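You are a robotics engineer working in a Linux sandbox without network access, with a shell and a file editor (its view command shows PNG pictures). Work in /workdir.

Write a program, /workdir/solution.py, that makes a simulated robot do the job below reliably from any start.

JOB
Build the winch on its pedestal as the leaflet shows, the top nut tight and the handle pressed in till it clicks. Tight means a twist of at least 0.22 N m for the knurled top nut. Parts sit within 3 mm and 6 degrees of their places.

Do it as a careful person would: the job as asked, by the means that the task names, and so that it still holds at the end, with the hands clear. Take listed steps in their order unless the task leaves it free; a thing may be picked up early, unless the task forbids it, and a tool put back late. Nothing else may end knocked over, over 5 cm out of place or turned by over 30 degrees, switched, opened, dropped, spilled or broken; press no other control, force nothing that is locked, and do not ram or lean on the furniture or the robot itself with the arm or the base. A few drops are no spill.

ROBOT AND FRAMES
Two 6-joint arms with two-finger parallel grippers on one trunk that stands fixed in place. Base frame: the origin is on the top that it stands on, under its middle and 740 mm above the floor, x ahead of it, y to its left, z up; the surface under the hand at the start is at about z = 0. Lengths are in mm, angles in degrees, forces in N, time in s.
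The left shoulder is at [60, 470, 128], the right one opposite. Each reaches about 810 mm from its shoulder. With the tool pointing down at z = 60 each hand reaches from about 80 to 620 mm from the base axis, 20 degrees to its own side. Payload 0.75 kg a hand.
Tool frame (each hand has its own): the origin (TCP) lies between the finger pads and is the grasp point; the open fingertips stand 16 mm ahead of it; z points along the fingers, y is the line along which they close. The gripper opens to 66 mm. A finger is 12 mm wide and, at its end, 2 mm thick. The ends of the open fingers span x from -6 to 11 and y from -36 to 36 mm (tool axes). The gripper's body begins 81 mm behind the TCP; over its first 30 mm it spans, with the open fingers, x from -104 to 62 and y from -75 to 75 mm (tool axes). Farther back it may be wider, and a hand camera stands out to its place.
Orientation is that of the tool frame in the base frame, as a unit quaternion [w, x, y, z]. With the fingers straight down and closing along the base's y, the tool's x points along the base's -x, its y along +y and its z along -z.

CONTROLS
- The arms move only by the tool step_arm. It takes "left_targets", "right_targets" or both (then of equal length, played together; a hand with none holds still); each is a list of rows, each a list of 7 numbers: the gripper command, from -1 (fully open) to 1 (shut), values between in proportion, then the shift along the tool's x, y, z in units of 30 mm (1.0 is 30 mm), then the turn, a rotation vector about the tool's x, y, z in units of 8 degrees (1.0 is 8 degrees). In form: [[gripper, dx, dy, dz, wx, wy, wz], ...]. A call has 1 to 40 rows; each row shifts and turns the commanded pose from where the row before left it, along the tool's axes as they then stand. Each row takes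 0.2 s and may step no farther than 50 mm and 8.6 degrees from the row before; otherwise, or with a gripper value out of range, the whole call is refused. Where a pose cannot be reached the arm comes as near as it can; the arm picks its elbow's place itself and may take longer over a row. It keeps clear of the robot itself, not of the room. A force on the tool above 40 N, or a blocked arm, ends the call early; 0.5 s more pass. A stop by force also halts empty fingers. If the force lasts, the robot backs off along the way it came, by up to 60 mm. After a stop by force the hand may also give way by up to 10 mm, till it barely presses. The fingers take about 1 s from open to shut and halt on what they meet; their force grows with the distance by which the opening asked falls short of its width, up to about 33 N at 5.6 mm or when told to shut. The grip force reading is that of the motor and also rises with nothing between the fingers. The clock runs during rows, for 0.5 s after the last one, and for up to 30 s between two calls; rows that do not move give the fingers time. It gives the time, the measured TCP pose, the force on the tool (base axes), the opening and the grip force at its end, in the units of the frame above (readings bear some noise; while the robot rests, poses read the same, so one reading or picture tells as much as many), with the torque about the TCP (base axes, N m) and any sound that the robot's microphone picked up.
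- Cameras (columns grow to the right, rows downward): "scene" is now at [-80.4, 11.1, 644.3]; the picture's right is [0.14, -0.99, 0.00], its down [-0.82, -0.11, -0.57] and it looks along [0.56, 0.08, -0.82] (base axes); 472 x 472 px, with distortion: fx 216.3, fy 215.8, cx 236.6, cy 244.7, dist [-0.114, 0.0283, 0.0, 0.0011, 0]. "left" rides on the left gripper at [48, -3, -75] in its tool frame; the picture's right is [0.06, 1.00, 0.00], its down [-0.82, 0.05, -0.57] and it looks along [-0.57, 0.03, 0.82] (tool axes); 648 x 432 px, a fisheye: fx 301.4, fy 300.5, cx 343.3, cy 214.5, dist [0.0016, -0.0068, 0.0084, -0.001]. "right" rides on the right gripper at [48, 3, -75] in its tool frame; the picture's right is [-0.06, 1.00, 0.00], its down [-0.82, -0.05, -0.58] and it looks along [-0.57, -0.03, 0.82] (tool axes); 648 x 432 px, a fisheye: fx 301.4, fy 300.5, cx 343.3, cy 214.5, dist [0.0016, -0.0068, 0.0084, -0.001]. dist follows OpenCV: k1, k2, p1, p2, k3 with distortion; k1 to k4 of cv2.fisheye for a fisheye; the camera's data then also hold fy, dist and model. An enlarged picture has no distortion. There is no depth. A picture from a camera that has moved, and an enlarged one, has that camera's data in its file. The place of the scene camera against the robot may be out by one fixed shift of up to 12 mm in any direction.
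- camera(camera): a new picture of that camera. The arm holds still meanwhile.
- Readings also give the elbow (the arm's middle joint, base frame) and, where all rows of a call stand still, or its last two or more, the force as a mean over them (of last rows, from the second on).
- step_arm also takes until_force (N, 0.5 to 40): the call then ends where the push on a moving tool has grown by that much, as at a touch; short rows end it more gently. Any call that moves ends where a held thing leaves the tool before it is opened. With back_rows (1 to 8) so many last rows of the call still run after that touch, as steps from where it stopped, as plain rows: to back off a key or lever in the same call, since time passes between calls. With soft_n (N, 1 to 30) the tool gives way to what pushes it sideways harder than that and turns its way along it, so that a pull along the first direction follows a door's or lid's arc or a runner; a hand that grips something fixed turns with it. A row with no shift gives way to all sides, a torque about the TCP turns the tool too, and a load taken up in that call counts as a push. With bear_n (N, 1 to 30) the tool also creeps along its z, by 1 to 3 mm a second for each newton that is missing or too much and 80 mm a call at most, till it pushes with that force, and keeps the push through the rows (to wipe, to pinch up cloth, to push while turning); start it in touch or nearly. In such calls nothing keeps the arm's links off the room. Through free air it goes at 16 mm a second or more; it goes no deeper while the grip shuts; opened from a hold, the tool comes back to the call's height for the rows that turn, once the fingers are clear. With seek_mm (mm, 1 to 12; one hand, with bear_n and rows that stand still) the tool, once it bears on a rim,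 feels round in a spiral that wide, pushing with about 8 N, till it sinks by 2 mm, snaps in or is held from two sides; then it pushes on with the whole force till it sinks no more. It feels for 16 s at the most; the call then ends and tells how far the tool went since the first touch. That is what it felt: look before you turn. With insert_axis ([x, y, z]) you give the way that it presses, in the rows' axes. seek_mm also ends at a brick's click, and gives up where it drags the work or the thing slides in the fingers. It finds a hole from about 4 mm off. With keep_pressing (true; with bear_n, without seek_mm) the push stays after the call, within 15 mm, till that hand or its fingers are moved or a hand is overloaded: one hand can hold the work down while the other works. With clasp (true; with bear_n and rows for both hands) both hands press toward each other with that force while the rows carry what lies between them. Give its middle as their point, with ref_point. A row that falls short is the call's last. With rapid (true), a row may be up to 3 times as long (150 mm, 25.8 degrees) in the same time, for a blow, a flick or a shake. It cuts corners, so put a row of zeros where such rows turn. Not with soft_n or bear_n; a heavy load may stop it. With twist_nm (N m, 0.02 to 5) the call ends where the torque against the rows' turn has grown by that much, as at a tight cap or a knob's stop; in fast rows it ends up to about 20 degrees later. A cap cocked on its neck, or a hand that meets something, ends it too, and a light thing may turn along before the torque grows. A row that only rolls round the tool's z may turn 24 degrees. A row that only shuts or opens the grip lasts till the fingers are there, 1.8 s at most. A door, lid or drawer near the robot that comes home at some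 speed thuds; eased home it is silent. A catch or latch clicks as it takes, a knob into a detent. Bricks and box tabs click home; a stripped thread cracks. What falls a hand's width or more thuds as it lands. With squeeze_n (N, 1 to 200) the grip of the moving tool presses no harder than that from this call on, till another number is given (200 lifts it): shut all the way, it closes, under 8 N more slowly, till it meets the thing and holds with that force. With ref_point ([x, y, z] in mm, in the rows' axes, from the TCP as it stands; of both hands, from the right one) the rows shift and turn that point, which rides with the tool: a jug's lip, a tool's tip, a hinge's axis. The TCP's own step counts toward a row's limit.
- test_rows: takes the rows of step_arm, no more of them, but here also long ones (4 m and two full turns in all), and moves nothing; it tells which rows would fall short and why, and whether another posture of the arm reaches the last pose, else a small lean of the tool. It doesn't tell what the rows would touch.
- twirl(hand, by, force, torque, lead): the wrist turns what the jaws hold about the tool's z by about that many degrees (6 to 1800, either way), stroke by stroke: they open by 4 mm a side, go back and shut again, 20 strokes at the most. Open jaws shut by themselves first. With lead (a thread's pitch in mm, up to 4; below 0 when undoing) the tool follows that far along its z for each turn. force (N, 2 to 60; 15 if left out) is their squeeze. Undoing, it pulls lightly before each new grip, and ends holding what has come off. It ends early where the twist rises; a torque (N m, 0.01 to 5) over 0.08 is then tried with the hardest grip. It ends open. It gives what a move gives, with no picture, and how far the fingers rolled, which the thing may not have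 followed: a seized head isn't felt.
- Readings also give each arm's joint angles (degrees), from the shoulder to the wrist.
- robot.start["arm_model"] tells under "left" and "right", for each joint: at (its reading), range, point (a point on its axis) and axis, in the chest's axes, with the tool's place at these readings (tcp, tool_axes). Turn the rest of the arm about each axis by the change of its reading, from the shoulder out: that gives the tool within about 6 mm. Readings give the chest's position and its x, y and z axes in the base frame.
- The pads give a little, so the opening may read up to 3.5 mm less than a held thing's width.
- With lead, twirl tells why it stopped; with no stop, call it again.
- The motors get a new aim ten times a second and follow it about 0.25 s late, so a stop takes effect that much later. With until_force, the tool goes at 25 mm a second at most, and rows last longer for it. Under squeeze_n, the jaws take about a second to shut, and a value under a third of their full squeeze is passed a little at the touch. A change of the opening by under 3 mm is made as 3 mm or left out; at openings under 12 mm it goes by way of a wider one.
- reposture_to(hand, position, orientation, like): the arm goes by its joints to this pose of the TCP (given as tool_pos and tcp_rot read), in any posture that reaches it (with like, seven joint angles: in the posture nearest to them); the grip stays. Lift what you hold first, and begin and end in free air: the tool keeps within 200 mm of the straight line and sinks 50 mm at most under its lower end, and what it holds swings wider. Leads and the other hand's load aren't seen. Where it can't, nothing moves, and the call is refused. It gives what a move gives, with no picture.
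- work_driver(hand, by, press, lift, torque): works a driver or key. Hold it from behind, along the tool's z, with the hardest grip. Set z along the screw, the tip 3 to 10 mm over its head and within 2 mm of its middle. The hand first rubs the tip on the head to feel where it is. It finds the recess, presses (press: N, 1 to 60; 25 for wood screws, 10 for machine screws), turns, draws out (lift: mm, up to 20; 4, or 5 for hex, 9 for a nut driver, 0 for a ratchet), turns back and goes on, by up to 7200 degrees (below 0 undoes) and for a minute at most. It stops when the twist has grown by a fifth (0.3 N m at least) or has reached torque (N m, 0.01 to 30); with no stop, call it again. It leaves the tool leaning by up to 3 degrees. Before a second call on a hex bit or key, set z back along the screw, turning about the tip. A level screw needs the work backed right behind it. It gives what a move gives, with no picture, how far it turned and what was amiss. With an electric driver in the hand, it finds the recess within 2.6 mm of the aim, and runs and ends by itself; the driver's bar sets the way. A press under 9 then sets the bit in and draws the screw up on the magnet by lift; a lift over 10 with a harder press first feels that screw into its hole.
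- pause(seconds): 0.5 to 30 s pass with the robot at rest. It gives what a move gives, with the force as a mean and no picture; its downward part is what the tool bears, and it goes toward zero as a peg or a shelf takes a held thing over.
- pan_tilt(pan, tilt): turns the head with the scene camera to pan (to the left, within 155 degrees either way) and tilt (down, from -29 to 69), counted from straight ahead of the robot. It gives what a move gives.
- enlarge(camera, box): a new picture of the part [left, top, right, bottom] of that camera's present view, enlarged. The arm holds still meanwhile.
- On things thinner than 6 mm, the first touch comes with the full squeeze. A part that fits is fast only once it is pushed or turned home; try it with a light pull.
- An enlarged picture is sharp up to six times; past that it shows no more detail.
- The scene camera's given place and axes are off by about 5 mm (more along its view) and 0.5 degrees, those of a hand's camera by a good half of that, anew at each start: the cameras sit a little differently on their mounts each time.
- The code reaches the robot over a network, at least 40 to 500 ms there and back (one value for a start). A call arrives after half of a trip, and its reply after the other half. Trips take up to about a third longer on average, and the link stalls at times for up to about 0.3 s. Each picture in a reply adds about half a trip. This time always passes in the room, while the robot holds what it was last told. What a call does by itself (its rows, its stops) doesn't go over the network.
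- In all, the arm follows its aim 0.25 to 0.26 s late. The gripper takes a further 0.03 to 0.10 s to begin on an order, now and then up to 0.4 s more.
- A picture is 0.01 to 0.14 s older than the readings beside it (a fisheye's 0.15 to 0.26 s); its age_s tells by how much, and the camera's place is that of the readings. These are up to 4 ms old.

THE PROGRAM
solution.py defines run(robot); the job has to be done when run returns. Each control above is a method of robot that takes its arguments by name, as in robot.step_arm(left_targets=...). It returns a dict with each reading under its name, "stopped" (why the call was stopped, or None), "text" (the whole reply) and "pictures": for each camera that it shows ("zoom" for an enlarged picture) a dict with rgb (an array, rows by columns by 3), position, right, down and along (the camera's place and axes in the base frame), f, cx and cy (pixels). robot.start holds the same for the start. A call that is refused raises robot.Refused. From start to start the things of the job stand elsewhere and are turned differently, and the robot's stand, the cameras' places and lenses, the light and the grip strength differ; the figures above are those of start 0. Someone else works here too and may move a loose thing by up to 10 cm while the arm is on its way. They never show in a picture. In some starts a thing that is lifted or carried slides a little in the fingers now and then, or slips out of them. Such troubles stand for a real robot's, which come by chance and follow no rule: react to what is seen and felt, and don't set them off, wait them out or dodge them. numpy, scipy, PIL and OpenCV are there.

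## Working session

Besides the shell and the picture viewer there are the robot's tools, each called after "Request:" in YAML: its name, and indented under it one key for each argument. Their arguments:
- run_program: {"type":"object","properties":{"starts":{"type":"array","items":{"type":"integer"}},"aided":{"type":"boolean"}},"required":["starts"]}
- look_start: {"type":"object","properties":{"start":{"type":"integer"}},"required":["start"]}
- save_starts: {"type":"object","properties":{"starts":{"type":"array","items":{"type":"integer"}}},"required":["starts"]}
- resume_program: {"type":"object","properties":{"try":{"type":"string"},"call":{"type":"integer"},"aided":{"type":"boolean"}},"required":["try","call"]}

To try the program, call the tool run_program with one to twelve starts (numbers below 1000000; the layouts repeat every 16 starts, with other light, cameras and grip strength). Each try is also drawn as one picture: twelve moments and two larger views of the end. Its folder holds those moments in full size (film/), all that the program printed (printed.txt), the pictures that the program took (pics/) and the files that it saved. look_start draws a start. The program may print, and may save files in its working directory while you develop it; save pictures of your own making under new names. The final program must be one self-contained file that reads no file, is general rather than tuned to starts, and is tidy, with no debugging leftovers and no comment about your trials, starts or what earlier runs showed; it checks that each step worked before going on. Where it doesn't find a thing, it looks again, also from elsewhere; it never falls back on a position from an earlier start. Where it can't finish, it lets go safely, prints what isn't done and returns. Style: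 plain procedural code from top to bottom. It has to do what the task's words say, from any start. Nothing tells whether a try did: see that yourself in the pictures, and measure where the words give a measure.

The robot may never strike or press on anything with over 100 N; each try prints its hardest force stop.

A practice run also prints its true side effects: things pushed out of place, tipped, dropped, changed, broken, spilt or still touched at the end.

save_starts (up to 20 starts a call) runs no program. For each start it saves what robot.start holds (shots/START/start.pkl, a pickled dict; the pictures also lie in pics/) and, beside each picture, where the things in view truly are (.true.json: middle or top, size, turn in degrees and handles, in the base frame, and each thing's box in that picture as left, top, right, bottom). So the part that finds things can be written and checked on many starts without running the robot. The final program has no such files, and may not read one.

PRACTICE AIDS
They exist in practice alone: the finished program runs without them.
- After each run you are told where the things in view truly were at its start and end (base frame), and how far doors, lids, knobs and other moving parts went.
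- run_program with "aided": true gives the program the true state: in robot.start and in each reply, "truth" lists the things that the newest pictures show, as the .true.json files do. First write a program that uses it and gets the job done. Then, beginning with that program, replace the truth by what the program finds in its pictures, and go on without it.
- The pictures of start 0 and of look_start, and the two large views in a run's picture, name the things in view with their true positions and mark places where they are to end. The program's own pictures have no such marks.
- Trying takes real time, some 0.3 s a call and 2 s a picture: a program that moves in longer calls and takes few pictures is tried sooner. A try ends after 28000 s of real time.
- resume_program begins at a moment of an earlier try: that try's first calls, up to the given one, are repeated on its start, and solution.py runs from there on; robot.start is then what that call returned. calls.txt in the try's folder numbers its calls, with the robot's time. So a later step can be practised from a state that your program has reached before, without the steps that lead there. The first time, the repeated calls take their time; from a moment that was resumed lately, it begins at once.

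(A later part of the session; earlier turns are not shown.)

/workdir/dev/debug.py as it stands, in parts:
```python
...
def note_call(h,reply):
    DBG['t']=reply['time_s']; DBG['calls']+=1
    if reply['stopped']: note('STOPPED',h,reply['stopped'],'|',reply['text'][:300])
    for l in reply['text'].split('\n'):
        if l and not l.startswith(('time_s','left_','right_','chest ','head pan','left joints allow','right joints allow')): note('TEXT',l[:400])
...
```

View /workdir/runs/038_start2/film.png

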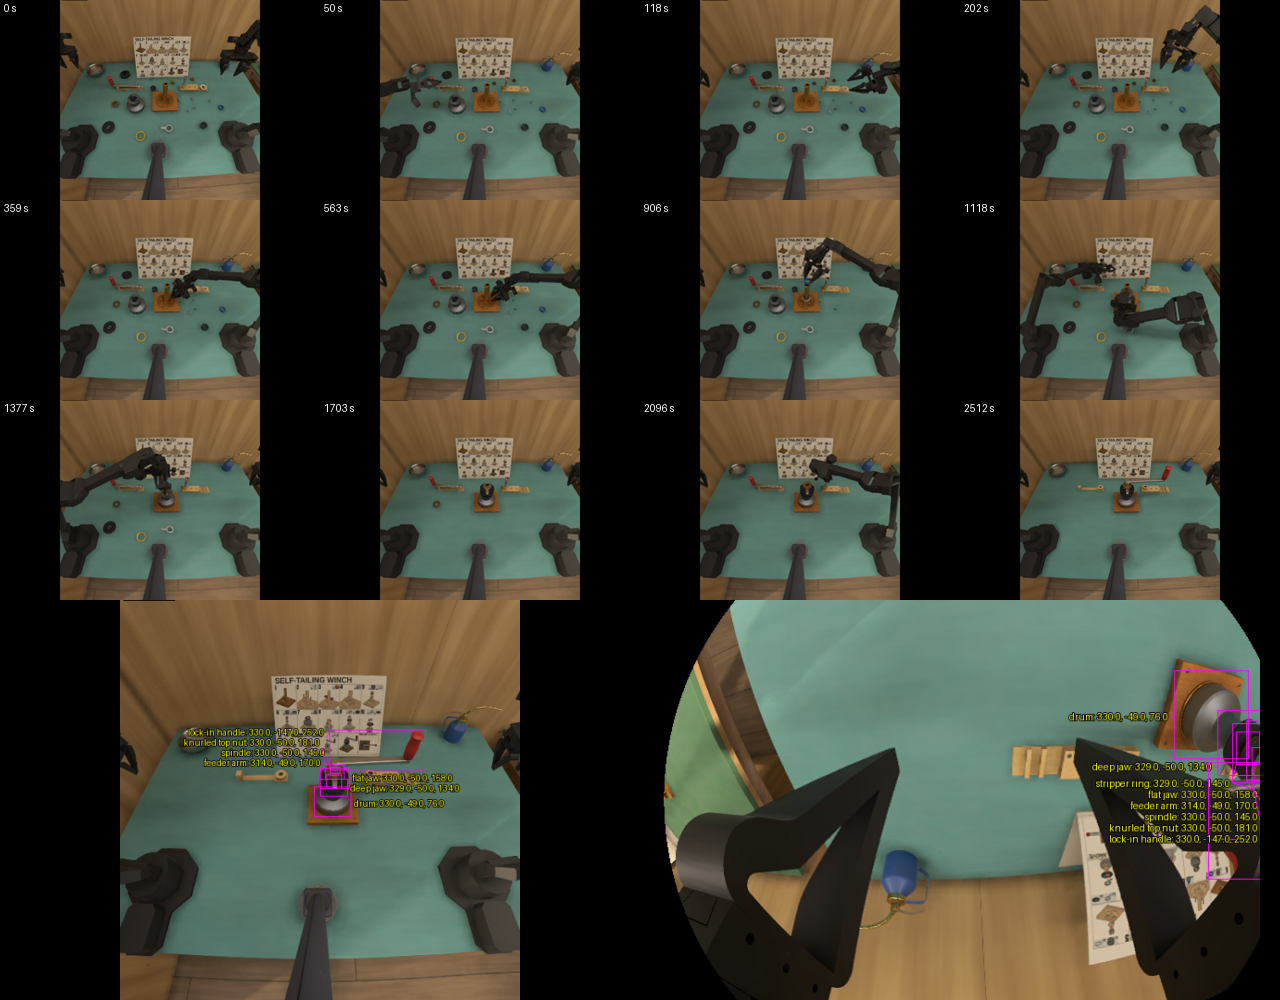

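```bash
cd /workdir; grep -v -E "guess|sight|arm |  press|  slide|measure" runs/038_start2/log.txt | cut -c1-200 | head -250
```

```text
[   6    0 p2] pedestal 315.0 -30.0 [ 18. -16.] [322.69 -40.28   5.93  -0.08   0.77   0.46] 0.85 346
[  14    3 p5] fingers left [ 2.11  2.26 -1.89  0.07 -0.07 -0.05] 0.92
[  89   35 p19] fingers right [ 0.22  3.9  -0.72 -0.15  0.02 -0.07] 0.91
[ 220  128 p78] find drum [292.57 155.32  45.51] 0.0 0.72
[ 220  131 p78] find handle [454.82 150.94  23.94] 0.55 0.78
[ 220  140 p78] find flat jaw [137.98 320.71   7.02] 0.0 0.86
[ 220  140 p78] find deep jaw [603.31 285.28  17.57] 0.0 0.86
[ 220  140 p78] find spindle [ 439.92 -184.11   64.69] 0.0 0.73
[ 220  145 p78] find cage [ 134.7  -271.51   11.86] 0.0 0.91
[ 220  145 p78] find spacer [ 265.31 -432.14    5.28] 0.0 0.89
[ 220  145 p78] find cage [434.7   41.04  11.85] 0.0 0.88
[ 220  145 p78] find feeder [129.26 -58.67   4.93] 0.0 0.86
[ 220  145 p78] find gear [ 502.93 -110.51    6.04] 0.0 0.84
[ 220  145 p78] find ring [ 83.29 109.54   4.37] 0.0 0.83
[ 220  145 p78] find nut [310.6  309.59   6.47] 0.0 0.8
[ 220  145 p78] find washer [ 442.56 -342.96   14.79] 0.0 0.71
[ 220  145 p78] find gear [ 536.65 -276.4     5.86] 0.0 0.67
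[ 220  148 p78] find pawl [ 268.82 -238.85    6.99] 0.0 0.93
[ 220  148 p78] find pawl [ 246.64 -194.96    6.97] 0.0 0.93
[ 220  148 p78] find pawl [ 341.24 -235.88    7.08] 0.0 0.88
[ 220  148 p78] find pin [537.36  59.69  15.16] 0.0 0.87
[ 220  148 p78] find pawl [ 328.51 -143.02    7.15] 0.0 0.84
[ 220  148 p78] find pin [ 315.09 -356.56   15.  ] 0.0 0.82
[ 220  148 p78] strange 10 ['leaflet', 'rack', 'stand']
[ 220  148 p78] STATE step00 t=220.70
[ 220  149 p78] PLAN pin [537.36  59.69   0.16] left lean 35 score 31.9 {'seat_spin': 240.0, 'release': 1.0} 
[ 280  161 p80] at grip 5 [ 0.59 -0.06 -0.72 -0.25  0.05 -0.08]
[ 281  161 p80] gripped pin 6.2 32.9 [-0.   -0.5  -0.68 -0.35  0.11 -0.11]
[ 298  168 p82] over 4 [-0.24  0.27 -1.07  0.    0.29 -0.07]
[ 301  169 p82] in at attempt 0
[ 308  172 p83] inspect pin True [ 0.39 -0.84  0.55  0.   -0.   -0.  ]
[ 308  172 p83] STATE step01 t=308.40
[ 308  172 p83] PLAN pin [ 315.09 -356.56    0.  ] right lean 35 score 33.0 {'seat_spin': 105.0, 'release': 1.0} 
[ 339  180 p85] at grip 5 [-0.32  0.23  0.1  -0.33  0.37  0.53]
[ 341  180 p85] gripped pin 6.8 32.6 [-0.65 -0.15 -0.23 -0.29  0.57  0.42]
[ 352  185 p87] over 1 [ 0.32 -0.24 -0.42 -0.14  0.5   0.15]
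[ 358  187 p87] in at attempt 0
[ 365  190 p88] inspect pin True [ 1.42  1.26  0.25 -0.   -0.    0.  ]
[ 365  190 p88] STATE step02 t=365.80
[ 365  191 p88] PLAN gear [ 536.65 -276.4    -0.14] right lean 0 score 51.0 {} [165.  50.]
[ 393  198 p90] at grip 6 [-0.64 -0.28 -0.8  -0.3   0.18  0.07]
[ 395  199 p90] gripped gear 30.0 32.9 [-0.59  0.21 -0.59 -0.19  0.18  0.07]
[ 422  209 p91] PLAN gear [165.3   51.75   0.  ] left lean -40 score 25.2 {'seat_spin': 90.0, 'release': 1.0} 
[ 450  217 p93] at grip 1 [-0.34  0.07 -0.18 -0.23  0.47 -0.24]
[ 452  218 p93] gripped gear 30.6 33.0 [-0.04  0.2  -0.64 -0.17  0.53 -0.01]
[ 473  228 p95] over 6 [-0.25  0.09  1.5   0.42  0.27 -0.09]
[ 479  231 p95] in at attempt 0
[ 487  235 p96] inspect gear True [-0.1   0.81 -0.39 -0.   -0.   -0.05]
[ 487  235 p96] STATE step03 t=487.50
[ 487  235 p96] PLAN gear [ 502.93 -110.51    0.04] right lean 35 score 28.6 {'seat_spin': 90.0, 'release': 1.0} 
[ 521  245 p98] at grip 6 [-0.83 -0.36  0.67 -0.74 -0.44 -0.35]
[ 522  245 p98] gripped gear 30.0 32.4 [-0.37  0.63  0.54 -0.53 -0.49 -0.28]
[ 547  258 p100] over 3 [ 0.33  0.09 -0.51 -0.09  0.22  0.06]
[ 554  261 p100] in at attempt 0
[ 566  267 p101] inspect gear True [ 1.24  1.5  -0.4   0.    0.    0.42]
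[ 566  267 p101] STATE step04 t=566.30
[ 566  267 p101] PLAN pawl [ 246.64 -194.96   -0.03] left lean 40 score 21.5 {'seat_spin': 0.0, 'release': 1.0} 
[ 596  275 p103] at grip 3 [ 0.04  0.71  0.2  -0.19 -0.25  0.08]
[ 598  275 p103] gripped pawl 15.9 32.9 [-0.18  1.13  0.03 -0.02 -0.19  0.16]
[ 635  290 p105] over 8 [ 0.01  0.04  0.18 -0.54  0.33 -0.02]
[ 637  290 p105] in at attempt 0
[ 641  292 p106] inspect pawl True [-0.36 -1.37  1.17 -0.   -0.   -0.9 ]
[ 641  292 p106] STATE step05 t=641.10
[ 641  292 p106] PLAN pawl [ 341.24 -235.88    0.08] right lean 30 score 22.1 {'seat_spin': 0.0, 'release': 1.0} 
[ 663  298 p108] at grip 1 [-0.17 -0.55  0.37 -0.25 -0.13  0.18]
[ 664  298 p108] gripped pawl 15.9 33.0 [ 0.35 -0.12  0.42 -0.14 -0.33  0.05]
[ 698  311 p110] over 8 [ 0.31 -0.17  0.14 -0.57 -0.12 -0.36]
[ 705  313 p110] in at attempt 0
[ 708  315 p111] inspect pawl True [ 1.32  0.15  0.59  0.    0.   -0.31]
[ 708  315 p111] STATE step06 t=708.80
[ 708  316 p111] PLAN washer [ 442.56 -342.96   12.29] right lean -40 score 23.3 {'seat_spin': 165.0, 'release': 10.0} 
[ 732  323 p113] at grip 1 [ 0.47  0.1  -0.17 -0.19 -0.31  0.18]
[ 734  324 p113] gripped washer 48.8 33.0 [ 0.51  0.26 -0.12 -0.19 -0.31  0.19]
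[ 765  336 p115] over 8 [ 0.24  0.23  0.85  0.13 -0.24  0.13]
[ 771  338 p115] in at attempt 0
[ 791  348 p116] inspect washer True [ 0.44  1.39 -0.26  0.   -0.   -0.  ]
[ 791  348 p116] STATE step07 t=791.10
[ 791  349 p116] PLAN cage [ 134.7  -271.51   -0.14] right lean -40 score 27.8 {'seat_spin': 165.0, 'release': 2.0} 
[ 810  356 p118] at grip 1 [-0.28 -0.09  0.01 -0.59 -0.25 -0.04]
[ 811  356 p118] gripped cage 39.9 32.8 [-0.43  0.04 -0.16 -0.59 -0.25 -0.04]
[ 833  367 p120] over 7 [ 0.25  0.4   0.57 -0.15 -0.73  0.28]
[ 841  371 p120] in at attempt 0
[ 865  382 p121] inspect cage True [ 0.54  0.82 -1.12  0.   -0.   -0.  ]
[ 865  382 p121] STATE step08 t=865.80
[ 865  382 p121] PLAN spacer [ 265.31 -432.14    0.28] right lean -40 score 22.0 {'seat_spin': 315.0, 'release': 2.0} 
[ 887  390 p123] at grip 1 [ 0.29  0.43  0.32 -0.01 -0.07  0.21]
[ 889  390 p123] gripped spacer 38.9 33.4 [ 0.44  0.23  0.41 -0.12 -0.1   0.31]
[ 915  404 p125] over 4 [-0.11  0.01  0.59 -0.11  0.04  0.  ]
[ 925  408 p125] in at attempt 0
[ 943  417 p126] inspect spacer True [-0.87 -0.01 -0.72 -0.    0.   -0.  ]
[ 943  417 p126] STATE step09 t=943.80
[ 943  417 p126] PLAN cage [434.7   41.04  -0.15] left lean 45 score 29.5 {'seat_spin': 255.0, 'release': 2.0} 
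[ 976  427 p128] at grip 6 [-0.5  -0.13  0.21  0.    0.63 -0.39]
[ 978  428 p128] gripped cage 40.8 32.7 [ 1.04 -1.11  2.76 -0.44  0.13 -0.39]
[ 999  438 p130] over 7 [ 0.16  0.31  0.02  0.47 -0.34  0.22]
[1005  439 p130] in at attempt 0
[1023  448 p131] inspect cage True [-0.34 -0.85  0.22 -0.    0.   -0.  ]
[1023  448 p131] STATE step10 t=1023.00
[1023  448 p131] PLAN drum [292.57 155.32   0.51] right lean -80 score 33.1 {'seat_spin': 0.0, 'release': 1.0} 
[1057  459 p133] at grip 5 [ 0.35  0.58  0.71  0.43 -0.29 -0.04]
[1058  460 p133] gripped drum 56.3 33.3 [-0.    0.65  0.29  0.36 -0.15 -0.05]
[1102  484 p136] over 2 [-0.11 -0.01 -0.79 -0.11 -0.18  0.01]
[1108  488 p136] in at attempt 0
[1128  500 p137] inspect drum True [ 0.06 -0.26 -0.74 -0.    0.   -0.29]
[1128  500 p137] STATE step11 t=1128.80
[1128  500 p137] PLAN pawl [ 268.82 -238.85   -0.01] right lean 35 score 26.5 {'seat_spin': 0.0, 'release': 1.0} 
[1153  508 p139] at grip 1 [-0.13 -0.43 -0.42 -0.07 -0.04  0.05]
[1155  509 p139] gripped pawl 15.9 33.0 [-0.24 -0.51 -0.21 -0.18  0.07  0.09]
[1175  519 p141] over 2 [ 0.16 -0.29 -0.79 -0.2   0.26 -0.09]
[1177  520 p141] in at attempt 0
[1180  522 p142] inspect pawl True [-0.34 -0.93 -0.04  0.    0.    0.14]
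[1180  522 p142] STATE step12 t=1180.30
[1180  522 p142] PLAN drum [322.69 -40.28  27.  ] right lean -80 score 23.0 {'angle': -20.0} 
[1209  531 p143] at grip 8 [ 0.29 -0.64  0.84  0.06 -0.06  0.38]
[1210  532 p143] gripped drum 56.3 32.9 [ 0.05  0.3   1.13  0.02 -0.14  0.65]
[1213  536 p143] stroke drum -20.0 -19.93 None [ 0.6 -0.6 -2. ] [0.01, 0.0, -0.03]
[1225  540 p144] inspect drum True [ 1.76  0.88 -0.76 -0.    0.    0.52]
[1225  542 p144] PLAN pawl [ 328.51 -143.02    0.15] right lean 15 score 52.2 {} [ 140. -175.]
[1242  548 p146] at grip 2 [-0.58 -0.34 -0.44 -0.38  0.35  0.39]
[1243  548 p146] gripped pawl 15.9 32.8 [-0.15 -0.04 -0.4  -0.29  0.29  0.38]
[1268  559 p147] PLAN pawl [ 139.7  -177.09    0.  ] right lean -30 score 23.8 {'seat_spin': 0.0, 'release': 1.0} 
[1287  567 p149] at grip 2 [ 0.33 -0.36  0.19  0.38 -0.18 -0.07]
[1288  567 p149] gripped pawl 15.9 33.4 [ 0.49 -0.55  0.1   0.41 -0.18  0.04]
[1304  577 p151] over 3 [-0.15 -0.16  1.21  0.12  0.13  0.05]
[1309  580 p151] in at attempt 0
[1312  582 p152] inspect pawl True [ 0.98 -0.24  0.35  0.    0.    0.07]
[1312  582 p152] STATE step13 t=1312.70
[1312  582 p152] PLAN drum [322.69 -40.28  27.  ] left lean -80 score 23.0 {'angle': 19.69685952184203} 
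[1333  589 p153] at grip 1 [-0.4   0.15 -0.16  0.61  0.24 -0.87]
[1335  591 p153] gripped drum 57.1 32.8 [-0.04  0.34  0.17  0.61  0.24 -0.87]
[1337  595 p153] stroke drum 19.7 19.23 None [-0.8 -0.7  0.5] [-0.07, -0.04, 0.0]
[1349  600 p154] inspect drum True [-1.13 -0.41 -0.4   0.   -0.   -2.71]
[1349  600 p154] PLAN drum [322.69 -40.28  27.  ] left lean -80 score 20.0 {'angle': 3.179337833480332} 
[1363  606 p155] at grip 1 [ 0.56  0.43 -0.63  0.31  0.49 -0.4 ]
[1365  607 p155] gripped drum 56.2 32.8 [ 0.56  0.17 -0.18  0.08  0.56 -0.3 ]
[1367  609 p155] stroke drum 3.18 3.48 None [-0.1  0.3 -0.8] [0.04, -0.01, -0.02]
[1378  614 p156] inspect drum True [-0.13  0.37 -0.52  0.   -0.    0.05]
[1378  615 p156] PLAN deep jaw [603.31 285.28   0.57] left lean 40 score 32.7 {'seat_spin': 315.0, 'release': 2.0} 
[1399  622 p158] at grip 2 [ 0.36  0.15  0.73  0.09 -0.66  0.35]
[1401  623 p158] gripped deep jaw 42.6 32.7 [-0.52  0.13  0.    0.08 -0.51  0.29]
[1430  641 p160] over 1 [-0.15  0.    0.03 -0.13 -0.17  0.33]
[1435  644 p160] in at attempt 0
[1445  650 p161] inspect deep jaw True [ 0.34 -0.79 -0.1  -0.   -0.    0.  ]
[1445  650 p161] STATE step14 t=1445.50
[1445  650 p161] PLAN ring [ 83.29 109.54  -0.13] left lean 40 score 26.6 {'seat_spin': 270.0, 'release': 2.0} 
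[1474  659 p163] at grip 6 [ 0.86  0.02  0.71 -0.29  0.33  0.11]
[1476  660 p163] gripped ring 53.6 33.4 [0.55 0.88 0.62 0.06 0.38 0.11]
[1500  672 p165] over 2 [ 0.31 -0.09 -0.4  -0.07  0.05 -0.44]
[1510  681 p165] in at attempt 0
[1516  686 p166] inspect ring True [-1.48 -0.07  0.39 -0.   -0.    0.  ]
[1516  686 p166] STATE step15 t=1516.90
[1516  686 p166] PLAN flat jaw [137.98 320.71  -0.48] left lean 40 score 32.5 {'seat_spin': 270.0, 'release': 1.0} 
[1538  694 p168] at grip 2 [ 0.29 -0.11 -0.1   0.2  -0.09  0.16]
[1540  695 p168] gripped flat jaw 42.8 32.6 [-0.1  -0.48 -0.12  0.21 -0.18 -0.05]
[1575  712 p170] over 12 [ 0.79  0.17  1.1   0.17 -0.29  0.  ]
[1581  714 p170] in at attempt 0
[1590  720 p171] inspect flat jaw True [-0.59 -1.41  0.09 -0.   -0.    0.  ]
[1590  720 p171] STATE step16 t=1590.60
[1590  721 p171] PLAN feeder [129.26 -58.67   0.43] right lean 10 score 25.6 {'seat_spin': 0.0, 'release': 1.0} 
[1617  729 p173] at grip 2 [-0.14  0.65 -0.06  0.06 -0.17 -0.09]
[1619  730 p173] gripped feeder 45.0 32.6 [-0.27  0.44 -0.06 -0.03 -0.09  0.06]
[1651  745 p175] over 12 [ 1.14  0.5   0.11 -0.25 -0.6  -0.02]
[1659  749 p175] in at attempt 0
[1670  755 p176] inspect feeder True [ 0.6  -0.41 -0.13 -0.    0.    5.31]
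[1670  757 p176] PLAN feeder [322.69 -40.28 166.  ] right lean 40 score 18.9 {'angle': -5.309740457566022} 
[1687  763 p177] at grip 3 [ 0.66  0.36 -0.09 -0.26 -0.38  0.04]
[1689  765 p177] gripped feeder 45.0 32.9 [ 0.61  0.19 -0.24 -0.23 -0.33 -0.09]
[1691  767 p177] stroke feeder -5.31 -5.46 None [-0.9 -2.   1.9] [-0.11, -0.02, -0.03]
[1694  770 p178] inspect feeder True [ 1.58  0.23  1.07  0.   -0.    0.49]
[1694  770 p178] STATE step17 t=1694.70
[1694  770 p178] PLAN nut [310.6  309.59   0.47] left lean -40 score 26.9 {'seat_spin': 90.0, 'release': 0.0} 
[1721  780 p180] at grip 1 [-0.62 -0.3   0.08 -0.28  0.28  0.25]
[1723  780 p180] gripped nut 47.8 32.9 [-0.52 -0.13  0.21 -0.29  0.22  0.4 ]
[1752  797 p182] over 7 [-0.18 -0.2  -0.01 -0.26 -0.12 -0.34]
[1757  799 p182] in at attempt 0
[1760  801 p183] inspect nut True [-1.19  0.47 -0.74 -0.   -0.    0.  ]
[1760  801 p183] PLAN nut [322.69 -40.28 181.  ] right lean -15 score 54.0 {'angle': -130.0} 
[1784  808 p184] at grip 3 [ 0.47  0.2  -0.16  0.49 -0.26 -0.04]
[1786  809 p184] gripped nut 47.8 33.0 [-0.09  0.47 -0.04  0.7  -0.12 -0.04]
[1794  813 p184] stroke nut -130 -129.52 None [ 0.7 -1.4 -2.3] [0.47, -0.22, 0.05]
[1798  814 p184] PLAN nut [322.69 -40.28 180.28] right lean -15 score 54.0 {'angle': -130.0} 
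[1819  820 p185] at grip 5 [-0.46 -0.61  0.55 -0.08 -0.02  0.14]
[1821  820 p185] gripped nut 49.1 32.7 [ 0.14 -0.29  0.63  0.02 -0.32  0.09]
[1829  823 p185] stroke nut -130 -129.39 None [ 2.5  1.  -2. ] [0.09, -0.13, 0.05]
[1832  825 p185] PLAN nut [322.69 -40.28 179.56] right lean -15 score 54.1 {'angle': -130.0} 
[1847  829 p186] at grip 1 [ 0.15 -0.18 -0.65 -0.19 -0.14  0.08]
[1849  830 p186] gripped nut 49.1 32.8 [ 0.31 -0.04 -0.65 -0.19 -0.14  0.08]
[1857  833 p186] stroke nut -130 -129.66 None [1.  0.9 1. ] [0.18, -0.11, 0.05]
[1860  834 p186] PLAN nut [322.69 -40.28 178.84] right lean -15 score 54.1 {'angle': -130.0} 
[1878  839 p187] at grip 4 [ 0.12  0.67  0.66  0.49 -0.62 -0.17]
[1879  840 p187] gripped nut 47.7 32.9 [-0.23 -0.05  0.56  0.29 -0.51 -0.14]
[1888  844 p187] stroke nut -130 -129.72 None [-0.8 -0.3 -0.3] [0.39, 0.02, 0.01]
[1891  845 p187] PLAN nut [322.69 -40.28 178.12] right lean -15 score 53.9 {'angle': -130.0} 
[1902  848 p188] at grip 0 [ 0.47  0.33  0.64 -0.06  0.12  0.36]
[1904  849 p188] gripped nut 49.1 32.6 [ 0.4  -0.46  0.61 -0.36  0.02  0.38]
[1912  853 p188] stroke nut -130 -129.51 None [ 1.5  0.6 -2.7] [0.36, -0.05, 0.03]
[1916  854 p188] PLAN nut [322.69 -40.28 177.4 ] right lean -15 score 53.2 {'angle': -130.0} 
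[1937  860 p189] at grip 4 [ 0.1   0.49  0.51 -0.03 -0.22 -0.07]
[1939  861 p189] gripped nut 47.8 32.6 [-1.15 -0.12  0.52 -0.3  -0.01  0.13]
[1947  866 p189] stroke nut -130 -129.82 None [-0.7  0.3  1.6] [0.03, 0.14, 0.0]
[1950  867 p189] PLAN nut [322.69 -40.28 176.68] right lean -15 score 52.4 {'angle': -130.0} 
[1972  873 p190] at grip 5 [ 0.32 -0.08  0.74 -0.47  0.   -0.04]
[1974  874 p190] gripped nut 47.8 32.6 [ 0.12  0.04  0.66 -0.45  0.11 -0.04]
[1982  880 p190] stroke nut -130 -129.4 None [-1.  -2.8  3.4] [-0.06, 0.19, -0.01]
[1986  881 p190] PLAN nut [322.69 -40.28 175.96] right lean -15 score 51.7 {'angle': -130.0} 
[1998  885 p191] at grip 1 [ 0.47  0.1  -0.51  0.21  0.12 -0.33]
[1999  885 p191] gripped nut 47.8 32.7 [-0.01  0.34 -0.51  0.2   0.12 -0.33]
[2007  890 p191] stroke nut -130 -129.47 None [-1.  -2.9 -5.5] [0.38, -0.37, 0.08]
[2011  891 p191] PLAN nut [322.69 -40.28 175.24] right lean -15 score 51.0 {'angle': -130.0} 
[2041  899 p192] at grip 9 [ 0.36  0.01 -0.39  0.44  0.14  0.13]
[2043  900 p192] gripped nut 47.8 33.1 [ 0.4  -0.31 -0.3   0.32  0.15  0.15]
left_tool_pos: [244.4, 456.5, 301.1]
left_tcp_rot: [0.062, 0.036, 0.997, -0.001]
left_force: [0.2, -1.0, -0.9]
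left_moment: [0.01, 0.01, -0.02]
left_grip_width: 59.8
left_finger_force: 0.1
left_joint angles: [4.4, -35.4, 0.0, 107.5, -0.3, 100.8, 0.2]
left_elbow: [-64.9, 479.9, 406.9]

[2051  906 p192] PLAN nut [322.69 -40.28 175.  ] right lean -15 score 28.0 {'angle': -40.0} 
[2066  911 p193] at grip 2 [ 0.22  0.58 -0.61 -0.19 -0.28  0.02]
[2067  912 p193] gripped nut 49.1 33.2 [ 0.05  0.53 -0.71 -0.19 -0.28  0.02]
left_tool_pos: [244.4, 456.5, 301.1]
left_tcp_rot: [0.062, 0.036, 0.997, -0.001]
left_force: [-0.2, -0.2, -0.6]
left_moment: [0.0, 0.03, 0.0]
left_grip_width: 59.8
left_finger_force: 0.1
left_joint angles: [4.4, -35.4, 0.0, 107.5, -0.3, 100.8, 0.2]
left_elbow: [-64.9, 479.9, 406.9]
ri
[2073  918 p194] inspect nut True [-0.93  0.86 -0.91 -0.   -0.   -0.  ]
[2073  918 p194] STATE step18 t=2073.30
[2073  918 p194] PLAN spindle [ 439.92 -184.11    3.69] right lean -40 score 31.7 {'seat_spin': 240.0, 'release': 1.0} 
[2099  926 p196] at grip 3 [ 0.38  0.4  -0.58 -0.02 -0.13 -0.08]
[2100  926 p196] gripped spindle 24.4 33.0 [ 0.26  0.31 -0.59 -0.02 -0.13 -0.09]
left_tool_pos: [244.4, 456.5, 301.1]
left_tcp_rot: [0.062, 0.036, 0.997, -0.001]
left_force: [0.3, 0.0, 0.4]
left_moment: [0.01, -0.02, 0.01]
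left_grip_width: 59.8
left_finger_force: 0.0
left_joint angles: [4.4, -35.4, 0.0, 107.5, -0.3, 100.8, 0.2]
left_elbow: [-64.9, 479.9, 406.9]
ri
[2102  927 p196] TROUBLE the spindle slipped out
[2102  927 p196] STATE trouble2102 t=2102.60
[2120  941 p208] find spindle [ 441.13 -182.77   64.94] 0.0 0.74
[2120  941 p208] PLAN spindle [ 441.13 -182.77    3.94] right lean -20 score 30.4 {'seat_spin': 240.0, 'release': 1.0} 
```

```bash
cd /workdir && sed -i "s/note('STOPPED',h,reply\['stopped'\],'|',reply\['text'\]\[:300\])/note('STOPPED',h,reply['stopped'])/" dev/debug.py; cat > dev/lg.sh <<'EOF'
#!/bin/sh
# lg.sh RUN START FROM TO [all]
f=/workdir/runs/$(printf %03d $1)_start$2/log.txt
if [ -z "$5" ]; then X="guess|sight|arm |  press|  slide|measure|  push"; else X="guess|sight|arm "; fi
grep '^\[' $f | grep -v -E "$X" | awk -v a=$3 -v b=$4 '{s=$0; sub(/^\[ */,"",s); split(s,p," "); if (p[1]+0>=a && p[1]+0<=b) print}' | cut -c1-190
EOF
chmod +x dev/lg.sh; dev/lg.sh 38 2 2043 3000 all; echo; dev/lg.sh 38 3 2130 3000 all
```

```text
[2043  900 p192] gripped nut 47.8 33.1 [ 0.4  -0.31 -0.3   0.32  0.15  0.15]
[2048  905 p192] STOPPED right stopped in row 17 (right hand): the torque grew by the amount asked; the commanded pose is now the measured one | time_s: 2048.3
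[2048  905 p192] TEXT stopped in row 17 (right hand): the torque grew by the amount asked; the commanded pose is now the measured one
[2048  905 p192] stroke nut -130 -59.71 stopped in row 17 (right hand): the torque grew by the amount asked; the commanded pose is now the measured one [-0.2  0.8  0.5] [0.11, 0.2, -0.44]
[2051  906 p192] PLAN nut [322.69 -40.28 175.  ] right lean -15 score 28.0 {'angle': -40.0} 
[2057  909 p193] measure nut [-0.81  0.51 -0.71 -0.   -0.   -0.  ] 0.88 179
[2066  911 p193] at grip 2 [ 0.22  0.58 -0.61 -0.19 -0.28  0.02]
[2067  912 p193] gripped nut 49.1 33.2 [ 0.05  0.53 -0.71 -0.19 -0.28  0.02]
[2069  915 p193] STOPPED right stopped in row 5 (right hand): the torque grew by the amount asked; the commanded pose is now the measured one | time_s: 2069.9
[2069  915 p193] TEXT stopped in row 5 (right hand): the torque grew by the amount asked; the commanded pose is now the measured one
[2069  915 p193] stroke nut -40 -10.1 stopped in row 5 (right hand): the torque grew by the amount asked; the commanded pose is now the measured one [-0.8 -0.2  4.4] [-0.2, -0.12, -0.45]
[2073  918 p194] measure nut [-0.93  0.86 -0.91 -0.   -0.   -0.  ] 0.87 179
[2073  918 p194] inspect nut True [-0.93  0.86 -0.91 -0.   -0.   -0.  ]
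[2073  918 p194] STATE step18 t=2073.30
[2073  918 p194] PLAN spindle [ 439.92 -184.11    3.69] right lean -40 score 31.7 {'seat_spin': 240.0, 'release': 1.0} 
[2083  921 p195] measure spindle [0.69 0.71 0.92 0.   0.   0.  ] 0.71 238
[2090  924 p196] measure spindle [-0.51 -0.05 -0.27  0.   -0.    0.  ] 0.57 207
[2099  926 p196] at grip 3 [ 0.38  0.4  -0.58 -0.02 -0.13 -0.08]
[2100  926 p196] gripped spindle 24.4 33.0 [ 0.26  0.31 -0.59 -0.02 -0.13 -0.09]
[2102  927 p196] STOPPED right stopped in row 6 (right hand): the held thing left the tool; the commanded pose is now the measured one | time_s: 2102.6
[2102  927 p196] TEXT stopped in row 6 (right hand): the held thing left the tool; the commanded pose is now the measured one
[2102  927 p196] TROUBLE the spindle slipped out
[2102  927 p196] STATE trouble2102 t=2102.60
[2120  940 p208] measure spindle [-3.29 -0.72 -0.24  0.02 -0.17 -0.03] 0.13 222
[2120  940 p208] measure spindle [ 0.49 -1.22  0.16  0.04 -0.08  0.32] 0.17 196
[2120  940 p208] measure spindle [-1.96  5.44  1.26  0.08 -0.24  1.22] 0.3 249
[2120  941 p208] measure spindle [-0.15 -2.95 -1.1   0.03  0.51 -1.66] 0.18 248
[2120  941 p208] measure spindle [ 0.19  3.39  1.04 -0.38  0.5  -1.1 ] 0.31 194
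[2120  941 p208] measure spindle [-7.01  1.27 -3.51  0.36 -0.46  1.54] 0.31 195
[2120  941 p208] measure spindle [ 1.05  2.77 -0.06 -0.   -0.   -0.  ] 0.79 281
[2120  941 p208] measure spindle [ 0.03  2.72 -0.07  0.    0.   -0.  ] 0.63 274
[2120  941 p208] measure spindle [ 1.41  1.62 -0.01 -0.   -0.   -0.  ] 0.78 282
[2120  941 p208] find spindle [ 441.13 -182.77   64.94] 0.0 0.74
[2120  941 p208] PLAN spindle [ 441.13 -182.77    3.94] right lean -20 score 30.4 {'seat_spin': 240.0, 'release': 1.0} 
[2129  944 p209] measure spindle [ 0.19 -0.49  0.94  0.   -0.    0.  ] 0.67 239
[2134  946 p210] measure spindle [-0.47  0.72 -0.64  0.   -0.   -0.  ] 0.58 279
[2157  951 p210] at grip 9 [ 0.49  0.81  0.54  0.06  0.13 -0.09]
[2158  952 p210] gripped spindle 24.4 33.2 [-0.18  0.89  0.55  0.01  0.29 -0.11]
[2168  957 p211] measure spindle [-0.13 -0.4  -0.25  0.36 -0.21  0.  ] 0.76 228
[2175  961 p212] measure nut [-0.76  0.16 -0.56 -0.   -0.    0.  ] 0.85 140
[2184  965 p213] measure nut [-0.52  0.17  0.42  0.   -0.    0.  ] 0.76 140
[2184  965 p213] measure spindle [ 1.33 -0.18  0.73 -0.37  0.21 -0.  ] 0.74 379
[2206  973 p213] over 12 [ 0.36 -2.18 -0.42 -0.34 -0.12 -0.38]
[2208  974 p213]   press [-0.91  0.18  9.02  0.1  -0.   -0.16] [ 0.44  0.04 -4.58] [ 0.2  0.4 -2.6]
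[2209  974 p213]   press [-0.67  1.61  8.34  0.2  -0.17  0.65] [ 1.04 -0.32 -3.75] [-0.4  0.3 -1.7]
[2211  975 p213]   press [-0.26  0.34  7.71 -0.01 -0.07 -0.09] [ 0.51 -0.96 -4.83] [-0.2  0.1 -2.7]
[2212  975 p213]   press [-0.6  -1.19  6.6  -0.34 -0.01 -0.01] [ 1.03  1.63 -3.39] [-1.8 -1.9 -3.1]
[2214  976 p213]   press [ 0.3   0.54  6.82 -0.01 -0.1   0.06] [ 1.19  0.71 -5.2 ] [-0.2 -0.3 -1.5]
[2216  977 p213]   press [-0.84  0.17  5.32 -0.13  0.09  0.07] [ 1.05 -0.04 -4.36] [-0.8 -1.5 -3.2]
[2218  978 p214] measure spindle [-1.39  0.06 -0.57  0.13 -0.16 -0.  ] 0.75 225
[2222  981 p215] measure nut [-0.6   0.09  0.11  0.   -0.    0.  ] 0.73 134
[2230  985 p216] measure nut [-1.02 -0.12 -0.84 -0.    0.    0.  ] 0.83 137
[2230  986 p216] measure spindle [ 1.64 -0.47  0.74 -0.38  0.34  0.  ] 0.7 379
[2244  991 p216] over 7 [ 0.06 -0.3   0.67 -0.08 -0.5   0.3 ]
[2246  991 p216]   press [-0.6  -1.16  5.77 -0.42 -0.16  0.26] [ 0.92  0.65 -0.77] [ 0.1 -0.1 -2.4]
[2248  992 p216]   press [-0.62 -0.31  3.07 -0.66  0.16 -0.29] [ 1.37  1.1  -0.82] [ 0.4  1.2 -0.6]
[2249  992 p216]   press [-0.34 -0.56  1.47 -0.82  0.17 -0.15] [ 1.92  1.73 -1.48] [-0.2 -1.4 -2.6]
[2251  993 p216]   press [-0.13 -0.96 -1.72 -1.32  0.26  0.01] [ 1.16  2.43 -0.15] [-1.3 -2.1 -4.5]
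[2251  993 p216] in at attempt 1
[2253  994 p216]   slide [ 1.23  1.94  0.03  0.19 -0.15  0.03] [1.2, 1.6, -2.3]
[2255  995 p216]   slide [ 0.36  1.63  1.1   0.36 -0.19 -0.01] [1.7, 1.0, -1.3]
[2257  996 p216]   slide [ 0.22  0.7  -0.91  0.22 -0.14 -0.12] [1.6, 2.2, -0.3]
[2259  996 p216]   slide [-0.72 -1.07 -2.11 -0.39  0.18 -0.18] [1.0, 1.7, -2.2]
[2261  997 p216]   slide [-0.45 -1.07 -2.29 -0.25  0.12 -0.04] [1.0, 0.1, -3.6]
[2263  998 p216]   slide [-0.14 -0.33 -1.7  -0.09  0.06 -0.05] [0.9, 0.1, -2.7]
[2267  999 p217] measure spindle [-1.48  0.18  0.23  0.    0.   -0.  ] 0.71 210
[2267  999 p217] inspect spindle True [-1.48  0.18  0.23  0.    0.   -0.  ]
[2267  999 p217] STATE step19 t=2267.30
[2267 1008 p217] PLAN handle [454.68 150.92   8.94] left lean -4 score 41.0 {'seat_spin': -135.0, 'release': 2.0} 
[2286 1012 p218] measure handle [-0.37 -1.04 -1.38 -0.45 -1.14 -0.59] 0.73 377
[2291 1014 p219] measure handle [0.1  3.34 0.6  0.35 0.26 0.41] 0.78 200
[2305 1018 p219] at grip 5 [-0.75  0.32 -0.49  0.09  0.03 -0.01]
[2306 1018 p219] gripped handle 19.8 33.1 [-0.46 -0.2  -0.39 -0.15 -0.05 -0.02]
[2324 1025 p220] measure handle [ 1.01 -0.58  1.12  0.09 -0.7   0.09] 0.96 115
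[2333 1029 p221] measure spindle [-2.06  0.76  0.52  0.    0.   -0.  ] 0.6 148
[2339 1032 p222] measure spindle [-0.65 -0.15 -0.28  0.    0.   -0.  ] 0.68 145
[2339 1032 p222] measure handle [ 2.15 -2.66 -1.09  0.06  0.72 -0.14] 0.65 213
[2352 1036 p222] over 6 [ 0.1  -0.24  1.48 -0.3  -0.02  0.58]
[2353 1037 p222]   press [ 0.29 -0.7  14.89 -0.3  -0.02  0.55] [ 0.07 -0.18 -3.86] [-1.2  1.5 -4.4]
[2355 1037 p222]   press [ 0.29 -0.8  14.59 -0.3  -0.02  0.54] [-0.33  0.74 -4.84] [-1.1  1.6 -1.3]
[2357 1038 p222]   press [ 0.24 -1.02 13.12 -0.15  0.04  0.54] [-0.93  2.08 -0.71] [-0.5 -0.4 -1.8]
[2358 1038 p222]   press [-0.37  0.11 11.98  0.05  0.21  0.54] [-0.77  1.72 -5.9 ] [ 0.8 -0.6 -1.5]
[2360 1039 p222]   press [ 0.7  -1.31  5.95  0.46  0.28  0.61] [-1.18  1.38 -1.06] [-0.3 -0.6 -2. ]
[2361 1039 p222]   press [0.22 0.04 1.95 0.91 0.47 0.69] [-1.54  1.33 -0.65] [-1.   1.1 -3.3]
[2363 1040 p222]   press [ 0.22 -0.49  2.13  0.86  0.36  0.58] [-1.81  1.54 -2.66] [ 0.9 -0.7 -0.7]
[2365 1041 p222]   press [ 0.32 -0.6   1.73  0.86  0.36  0.58] [-1.49  1.59 -3.27] [ 0.5 -1.4 -0.8]
[2366 1041 p222]   press [ 0.41 -0.8   1.23  0.86  0.36  0.57] [-1.16  1.48 -3.37] [ 0.5 -1.3 -1.5]
[2368 1042 p222]   press [ 0.31 -0.81  0.94  0.86  0.36  0.57] [-0.85  1.19 -2.81] [-0.4  0.4 -2.4]
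[2384 1048 p222]   push 4 [ 0.88  0.7  14.44] [1.3 2.9 1.9] [ 0.5 -0.2 -1.7] [ 0.21 -0.7   0.26]
[2385 1049 p222]   push 8 [0.97 1.49 9.64] [1.6 3.7 2.2] [ 0.   0.5 -1.9] [ 0.21 -0.7   0.26]
[2386 1049 p222]   push 12 [0.98 1.08 3.62] [2.8 3.9 1.4] [-0.5  0.4 -2.9] [ 0.21 -0.7   0.26]
[2387 1050 p222]   push 16 [1.07 1.14 3.61] [2.3 2.4 3.9] [ 0.6  0.4 -4. ] [ 0.21 -0.7   0.16]
[2388 1050 p222]   push 20 [1.06 1.23 3.36] [2.2 2.3 6. ] [ 0.4 -0.5 -2.7] [ 0.21 -0.6   0.16]
[2390 1051 p222]   push 24 [1.14 1.21 3.29] [1.  1.  7.4] [ 0.2  0.1 -4.4] [ 0.16 -0.72 -0.13]
[2391 1052 p222]   push 28 [1.13 1.24 3.18] [1.8 1.4 8.4] [-0.2  0.8 -6.1] [ 0.16 -0.62 -0.33]
[2392 1052 p222]   push 32 [1.08 1.17 3.05] [ 2.4  0.9 11.2] [-0.5  1.1 -5.8] [ 0.29 -0.58 -1.01]
[2393 1053 p222]   push 36 [1.16 1.29 3.03] [ 1.1 -0.5 13.1] [-0.7  1.9 -5.6] [ 0.29 -0.59 -1.2 ]
[2395 1053 p222]   push 40 [1.23 1.4  3.01] [ 0.1  0.1 15.9] [-0.1  1.9 -4.1] [ 0.29 -0.49 -1.3 ]
[2396 1054 p222]   push 44 [1.26 1.4  2.97] [ 1.6 -0.8 17.7] [-0.8  2.3 -3.5] [ 0.39 -0.49 -1.31]
[2397 1055 p222]   push 48 [1.33 1.51 2.86] [ 0.8 -1.8 21.7] [-0.1  1.8 -4.1] [ 0.64 -0.14 -1.39]
[2398 1055 p222]   push 52 [1.41 1.52 2.84] [-0.1 -2.8 23.4] [-0.7  0.5 -4.1] [ 0.74 -0.14 -1.49]
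[2399 1056 p222]   push 56 [1.46 1.6  2.8 ] [-0.7 -4.  27.2] [ 0.   1.1 -4.4] [ 0.74 -0.14 -1.49]
[2401 1056 p222] TEXT heard: snap
[2401 1056 p222]   push 60 [1.65 1.57 1.95] [-1.8 -7.2 29.8] [-0.2  1.2 -6.1] [ 0.7  -0.06 -2.55]
[2405 1058 p222] in at attempt 0
[2413 1061 p223] measure handle [-1.63  0.18 -1.81  0.16 -1.07  0.42] 0.76 382
[2413 1061 p223] inspect handle True [-0.4   0.93 -0.34  0.16 -1.07  0.42]
[2413 1062 p223] PLAN handle [322.69 -40.28 192.  ] right lean 20 score 50.8 {'angle': 130.0} 
[2426 1065 p224] measure handle [-1.85  1.14  0.49 -0.02  0.11  0.24] 0.65 219
[2454 1071 p224] at grip 12 [ 0.98  0.13  0.18  0.33  0.06 -0.  ]
[2456 1072 p224] gripped handle 19.8 32.8 [0.7  0.16 0.06 0.37 0.17 0.  ]
[2464 1075 p224] stroke handle 130.0 129.84 None [-0.1 -1.7  2.9] [-0.11, 0.05, 0.05]
[2473 1078 p225] measure handle [ 2.03 -0.9  -2.37  0.77 -0.7   0.16] 0.64 272
[2473 1078 p225] inspect handle True [ 2.04 -0.47 -0.53  0.77 -0.7   0.16]
[2473 1079 p225] PLAN handle [322.69 -40.28 192.  ] right lean 90 score 20.0 {'angle': 4.578737245849993} 
[2482 1082 p226] measure handle [ 3.26 -1.73 -0.91  0.61 -0.02  0.87] 0.73 282
[2494 1084 p226] at grip 3 [ 0.12 -0.09 -0.27 -0.01  0.22 -0.  ]
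[2496 1085 p226] gripped handle 12.5 32.8 [ 0.12 -0.19 -0.62 -0.    0.34  0.1 ]
[2497 1086 p226] stroke handle 4.58 4.4 None [-0.4 -0.3  0.3] [0.12, -0.01, 0.04]
[2507 1089 p227] measure handle [-0.81 -0.84 -0.78  0.77  0.66 -0.42] 0.63 388
[2507 1089 p227] inspect handle True [-0.21 -0.42  0.95  0.77  0.66 -0.42]
[2512 1090 p227] END 20

[2130  990 p252]   press [-0.32 -0.24  4.6   0.43  0.52  0.18] [ 0.38 -1.14 -3.33] [ 1.7 -1.8 -1.5]
[2131  991 p252]   press [-0.28 -0.34  0.35  0.64  0.81  0.49] [ 0.95 -0.85 -0.22] [ 0.5 -0.1 -2.1]
[2148  998 p252]   push 4 [-0.21  0.4  18.11] [2.6 1.9 0.9] [ 1.1 -0.3 -2.1] [-0.77 -0.46  0.85]
[2149  999 p252]   push 8 [ 0.2   0.29 14.79] [1.4 1.6 1.9] [ 0.9 -0.9 -1.3] [-0.77 -0.46  0.85]
[2150  999 p252]   push 12 [-0.18 -0.02 10.23] [2.  2.1 0.6] [ 1.2 -1.2 -1.8] [-0.77 -0.46  0.75]
[2151 1000 p252]   push 16 [ 0.06 -0.03  7.06] [1.7 2.5 1.7] [ 0.6 -0.4 -1.9] [-0.77 -0.46  0.75]
[2152 1000 p252]   push 20 [0.39 0.24 6.72] [1.9 2.2 4.1] [ 0.7 -0.6 -2.5] [-0.68 -0.36  0.65]
[2153 1001 p252]   push 24 [0.3  0.23 6.61] [2.2 1.6 5.4] [ 0.4 -0.4 -3.6] [-0.68 -0.36  0.55]
[2154 1001 p252]   push 28 [0.4  0.11 6.57] [1.5 0.2 7.3] [ 0.2  0.2 -4.2] [-0.58 -0.36  0.35]
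[2155 1001 p252]   push 32 [0.31 0.29 6.47] [2.6 0.1 8.7] [ 0.6 -0.8 -4.4] [-0.58 -0.37  0.25]
[2156 1002 p252]   push 36 [0.64 0.47 6.41] [-0.2 -2.1  9.5] [ 1.4 -0.9 -4.9] [-0.29 -0.26  0.04]
[2157 1002 p252]   push 40 [0.86 0.65 6.19] [-0.9 -2.5 11.1] [ 1.7  0.2 -6. ] [ 0.1  -0.16 -0.06]
[2158 1003 p252]   push 44 [1.26 0.81 6.05] [ 0.5 -3.  13.2] [ 0.1 -1.  -5.9] [ 0.35  0.13 -0.3 ]
[2159 1003 p252]   push 48 [1.23 0.78 5.98] [-0.1 -3.4 14.8] [ 1.5 -0.1 -4.5] [ 0.35  0.13 -0.4 ]
[2160 1004 p252]   push 52 [1.31 0.76 5.96] [-2.  -5.8 17.5] [ 1.1  0.6 -5.6] [ 0.35  0.13 -0.5 ]
[2162 1004 p252]   push 56 [3.11 2.37 6.11] [ 1.2  0.  16.4] [ 0.   0.6 -4.1] [ 0.35  0.23 -0.5 ]
[2163 1005 p252]   push 60 [3.54 3.81 6.12] [ 3.   0.7 20.2] [ 0.8 -0.6 -3.7] [ 0.12 -0.1  -0.6 ]
[2164 1005 p252]   push 64 [4.05 4.68 6.32] [ 1.8  1.2 22.2] [ 1.4 -1.3 -4.4] [ 0.12 -0.1  -0.6 ]
[2165 1005 p252]   push 68 [5.09 5.59 6.21] [ 2.2  2.6 24.2] [ 0.9 -0.6 -3.7] [-0.18 -0.2  -0.89]
[2166 1006 p252]   push 72 [5.95 6.73 6.04] [ 2.3  1.9 26.2] [ 0.9  0.  -4.1] [-0.18 -0.2  -0.89]
[2167 1006 p252] TEXT heard: snap
[2167 1006 p252]   push 76 [5.52 6.59 5.22] [ 3.1  1.9 27.6] [ 1.2 -0.5 -6.4] [ 0.11 -0.71 -1.5 ]
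[2171 1008 p252] in at attempt 0
[2178 1011 p253] measure handle [-0.89  0.01 -1.55  0.46 -0.93  0.02] 0.72 385
[2178 1011 p253] inspect handle True [-0.37  0.29 -0.27  0.46 -0.93  0.02]
[2178 1011 p253] PLAN handle [374.64   0.2  192.  ] left lean -130 score 31.5 {'angle': 70.0} 
[2198 1017 p254] measure handle [-1.14 -2.35 -2.83 -0.73 -0.33 -0.12] 0.73 115
[2206 1018 p254] at grip 2 [ 0.18 -0.66 -0.42 -0.14  0.01 -0.16]
[2207 1019 p254] gripped handle 12.5 32.8 [ 0.19 -0.72  0.15 -0.27  0.11 -0.16]
[2213 1021 p254] stroke handle 70.0 70.57 None [ 0.4 -0.4 -0.6] [0.14, -0.06, -0.07]
[2223 1025 p255] measure handle [-0.65 -0.1  -0.82  0.63 -0.44 -0.79] 0.69 385
[2223 1025 p255] inspect handle True [ 0.72 -1.12  0.84  0.63 -0.44 -0.79]
[2223 1025 p255] PLAN handle [374.64   0.2  192.  ] left lean -90 score 27.4 {'angle': 40.0} 
[2234 1029 p256] measure handle [ 0.93 -0.07 -2.74  1.   -0.75  0.05] 0.63 93
[2248 1032 p256] at grip 5 [0.61 0.09 0.42 0.14 0.34 0.17]
[2249 1032 p256] gripped handle 12.5 33.0 [0.67 0.04 0.1  0.14 0.34 0.16]
[2253 1034 p256] stroke handle 40.0 40.01 None [-0.3  1.5 -0.6] [0.08, 0.03, -0.02]
[2265 1037 p257] measure handle [ 1.45 -0.91 -1.4   0.9   0.67  0.35] 0.71 383
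[2265 1037 p257] inspect handle True [ 0.32 -0.3   0.32  0.9   0.67  0.35]
[2265 1038 p257] PLAN handle [374.64   0.2  192.  ] right lean 90 score 20.0 {'angle': 9.833703487392597} 
[2272 1040 p257] TROUBLE no clear way for the right arm
[2272 1040 p257] STATE trouble2272 t=2272.80
[2272 1041 p257] PLAN handle [374.64   0.2  192.  ] right lean -90 score 20.0 {'angle': 9.833703487392597} 
[2272 1041 p257] TROUBLE no clear way for the right arm
[2272 1041 p257] STATE trouble2272 t=2272.80
[2272 1042 p257] PLAN handle [374.64   0.2  192.  ] right lean 78 score 19.5 {'angle': 9.833703487392597} 
[2272 1043 p257] TROUBLE no clear way for the right arm
[2272 1043 p257] STATE trouble2272 t=2272.80
[2272 1043 p257] PLAN handle [374.64   0.2  192.  ] right lean -102 score 19.5 {'angle': 9.833703487392597} 
[2272 1044 p257] TROUBLE no clear way for the right arm
[2272 1044 p257] STATE trouble2272 t=2272.80
[2272 1045 p257] PLAN handle [374.64   0.2  192.  ] right lean 105 score 19.0 {'angle': 9.833703487392597} 
[2272 1045 p257] TROUBLE no clear way for the right arm
[2272 1045 p257] STATE trouble2272 t=2272.80
[2272 1046 p257] PLAN handle [374.64   0.2  192.  ] right lean -75 score 19.0 {'angle': 9.833703487392597} 
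[2272 1047 p257] TROUBLE no clear way for the right arm
[2272 1047 p257] STATE trouble2272 t=2272.80
[2272 1047 p257] PLAN handle [374.64   0.2  192.  ] left lean -115 score 18.5 {'angle': 9.833703487392597} 
[2288 1051 p258] measure handle [ 1.52  0.56 -2.82  1.08  0.08  0.66] 0.72 100
[2295 1053 p258] at grip 2 [ 0.21  0.52 -0.34 -0.04  0.17  0.28]
[2296 1053 p258] gripped handle 12.5 32.7 [ 0.19  0.46 -0.1  -0.04  0.17  0.28]
[2298 1054 p258] stroke handle 9.83 9.77 None [-0.4 -1.   0.2] [-0.02, -0.06, -0.01]
[2311 1058 p259] measure handle [ 1.03 -0.63 -1.49  0.69  0.93  0.41] 0.8 381
[2311 1058 p259] inspect handle True [-0.38 -0.26  0.06  0.69  0.93  0.41]
[2316 1059 p259] END 20
```

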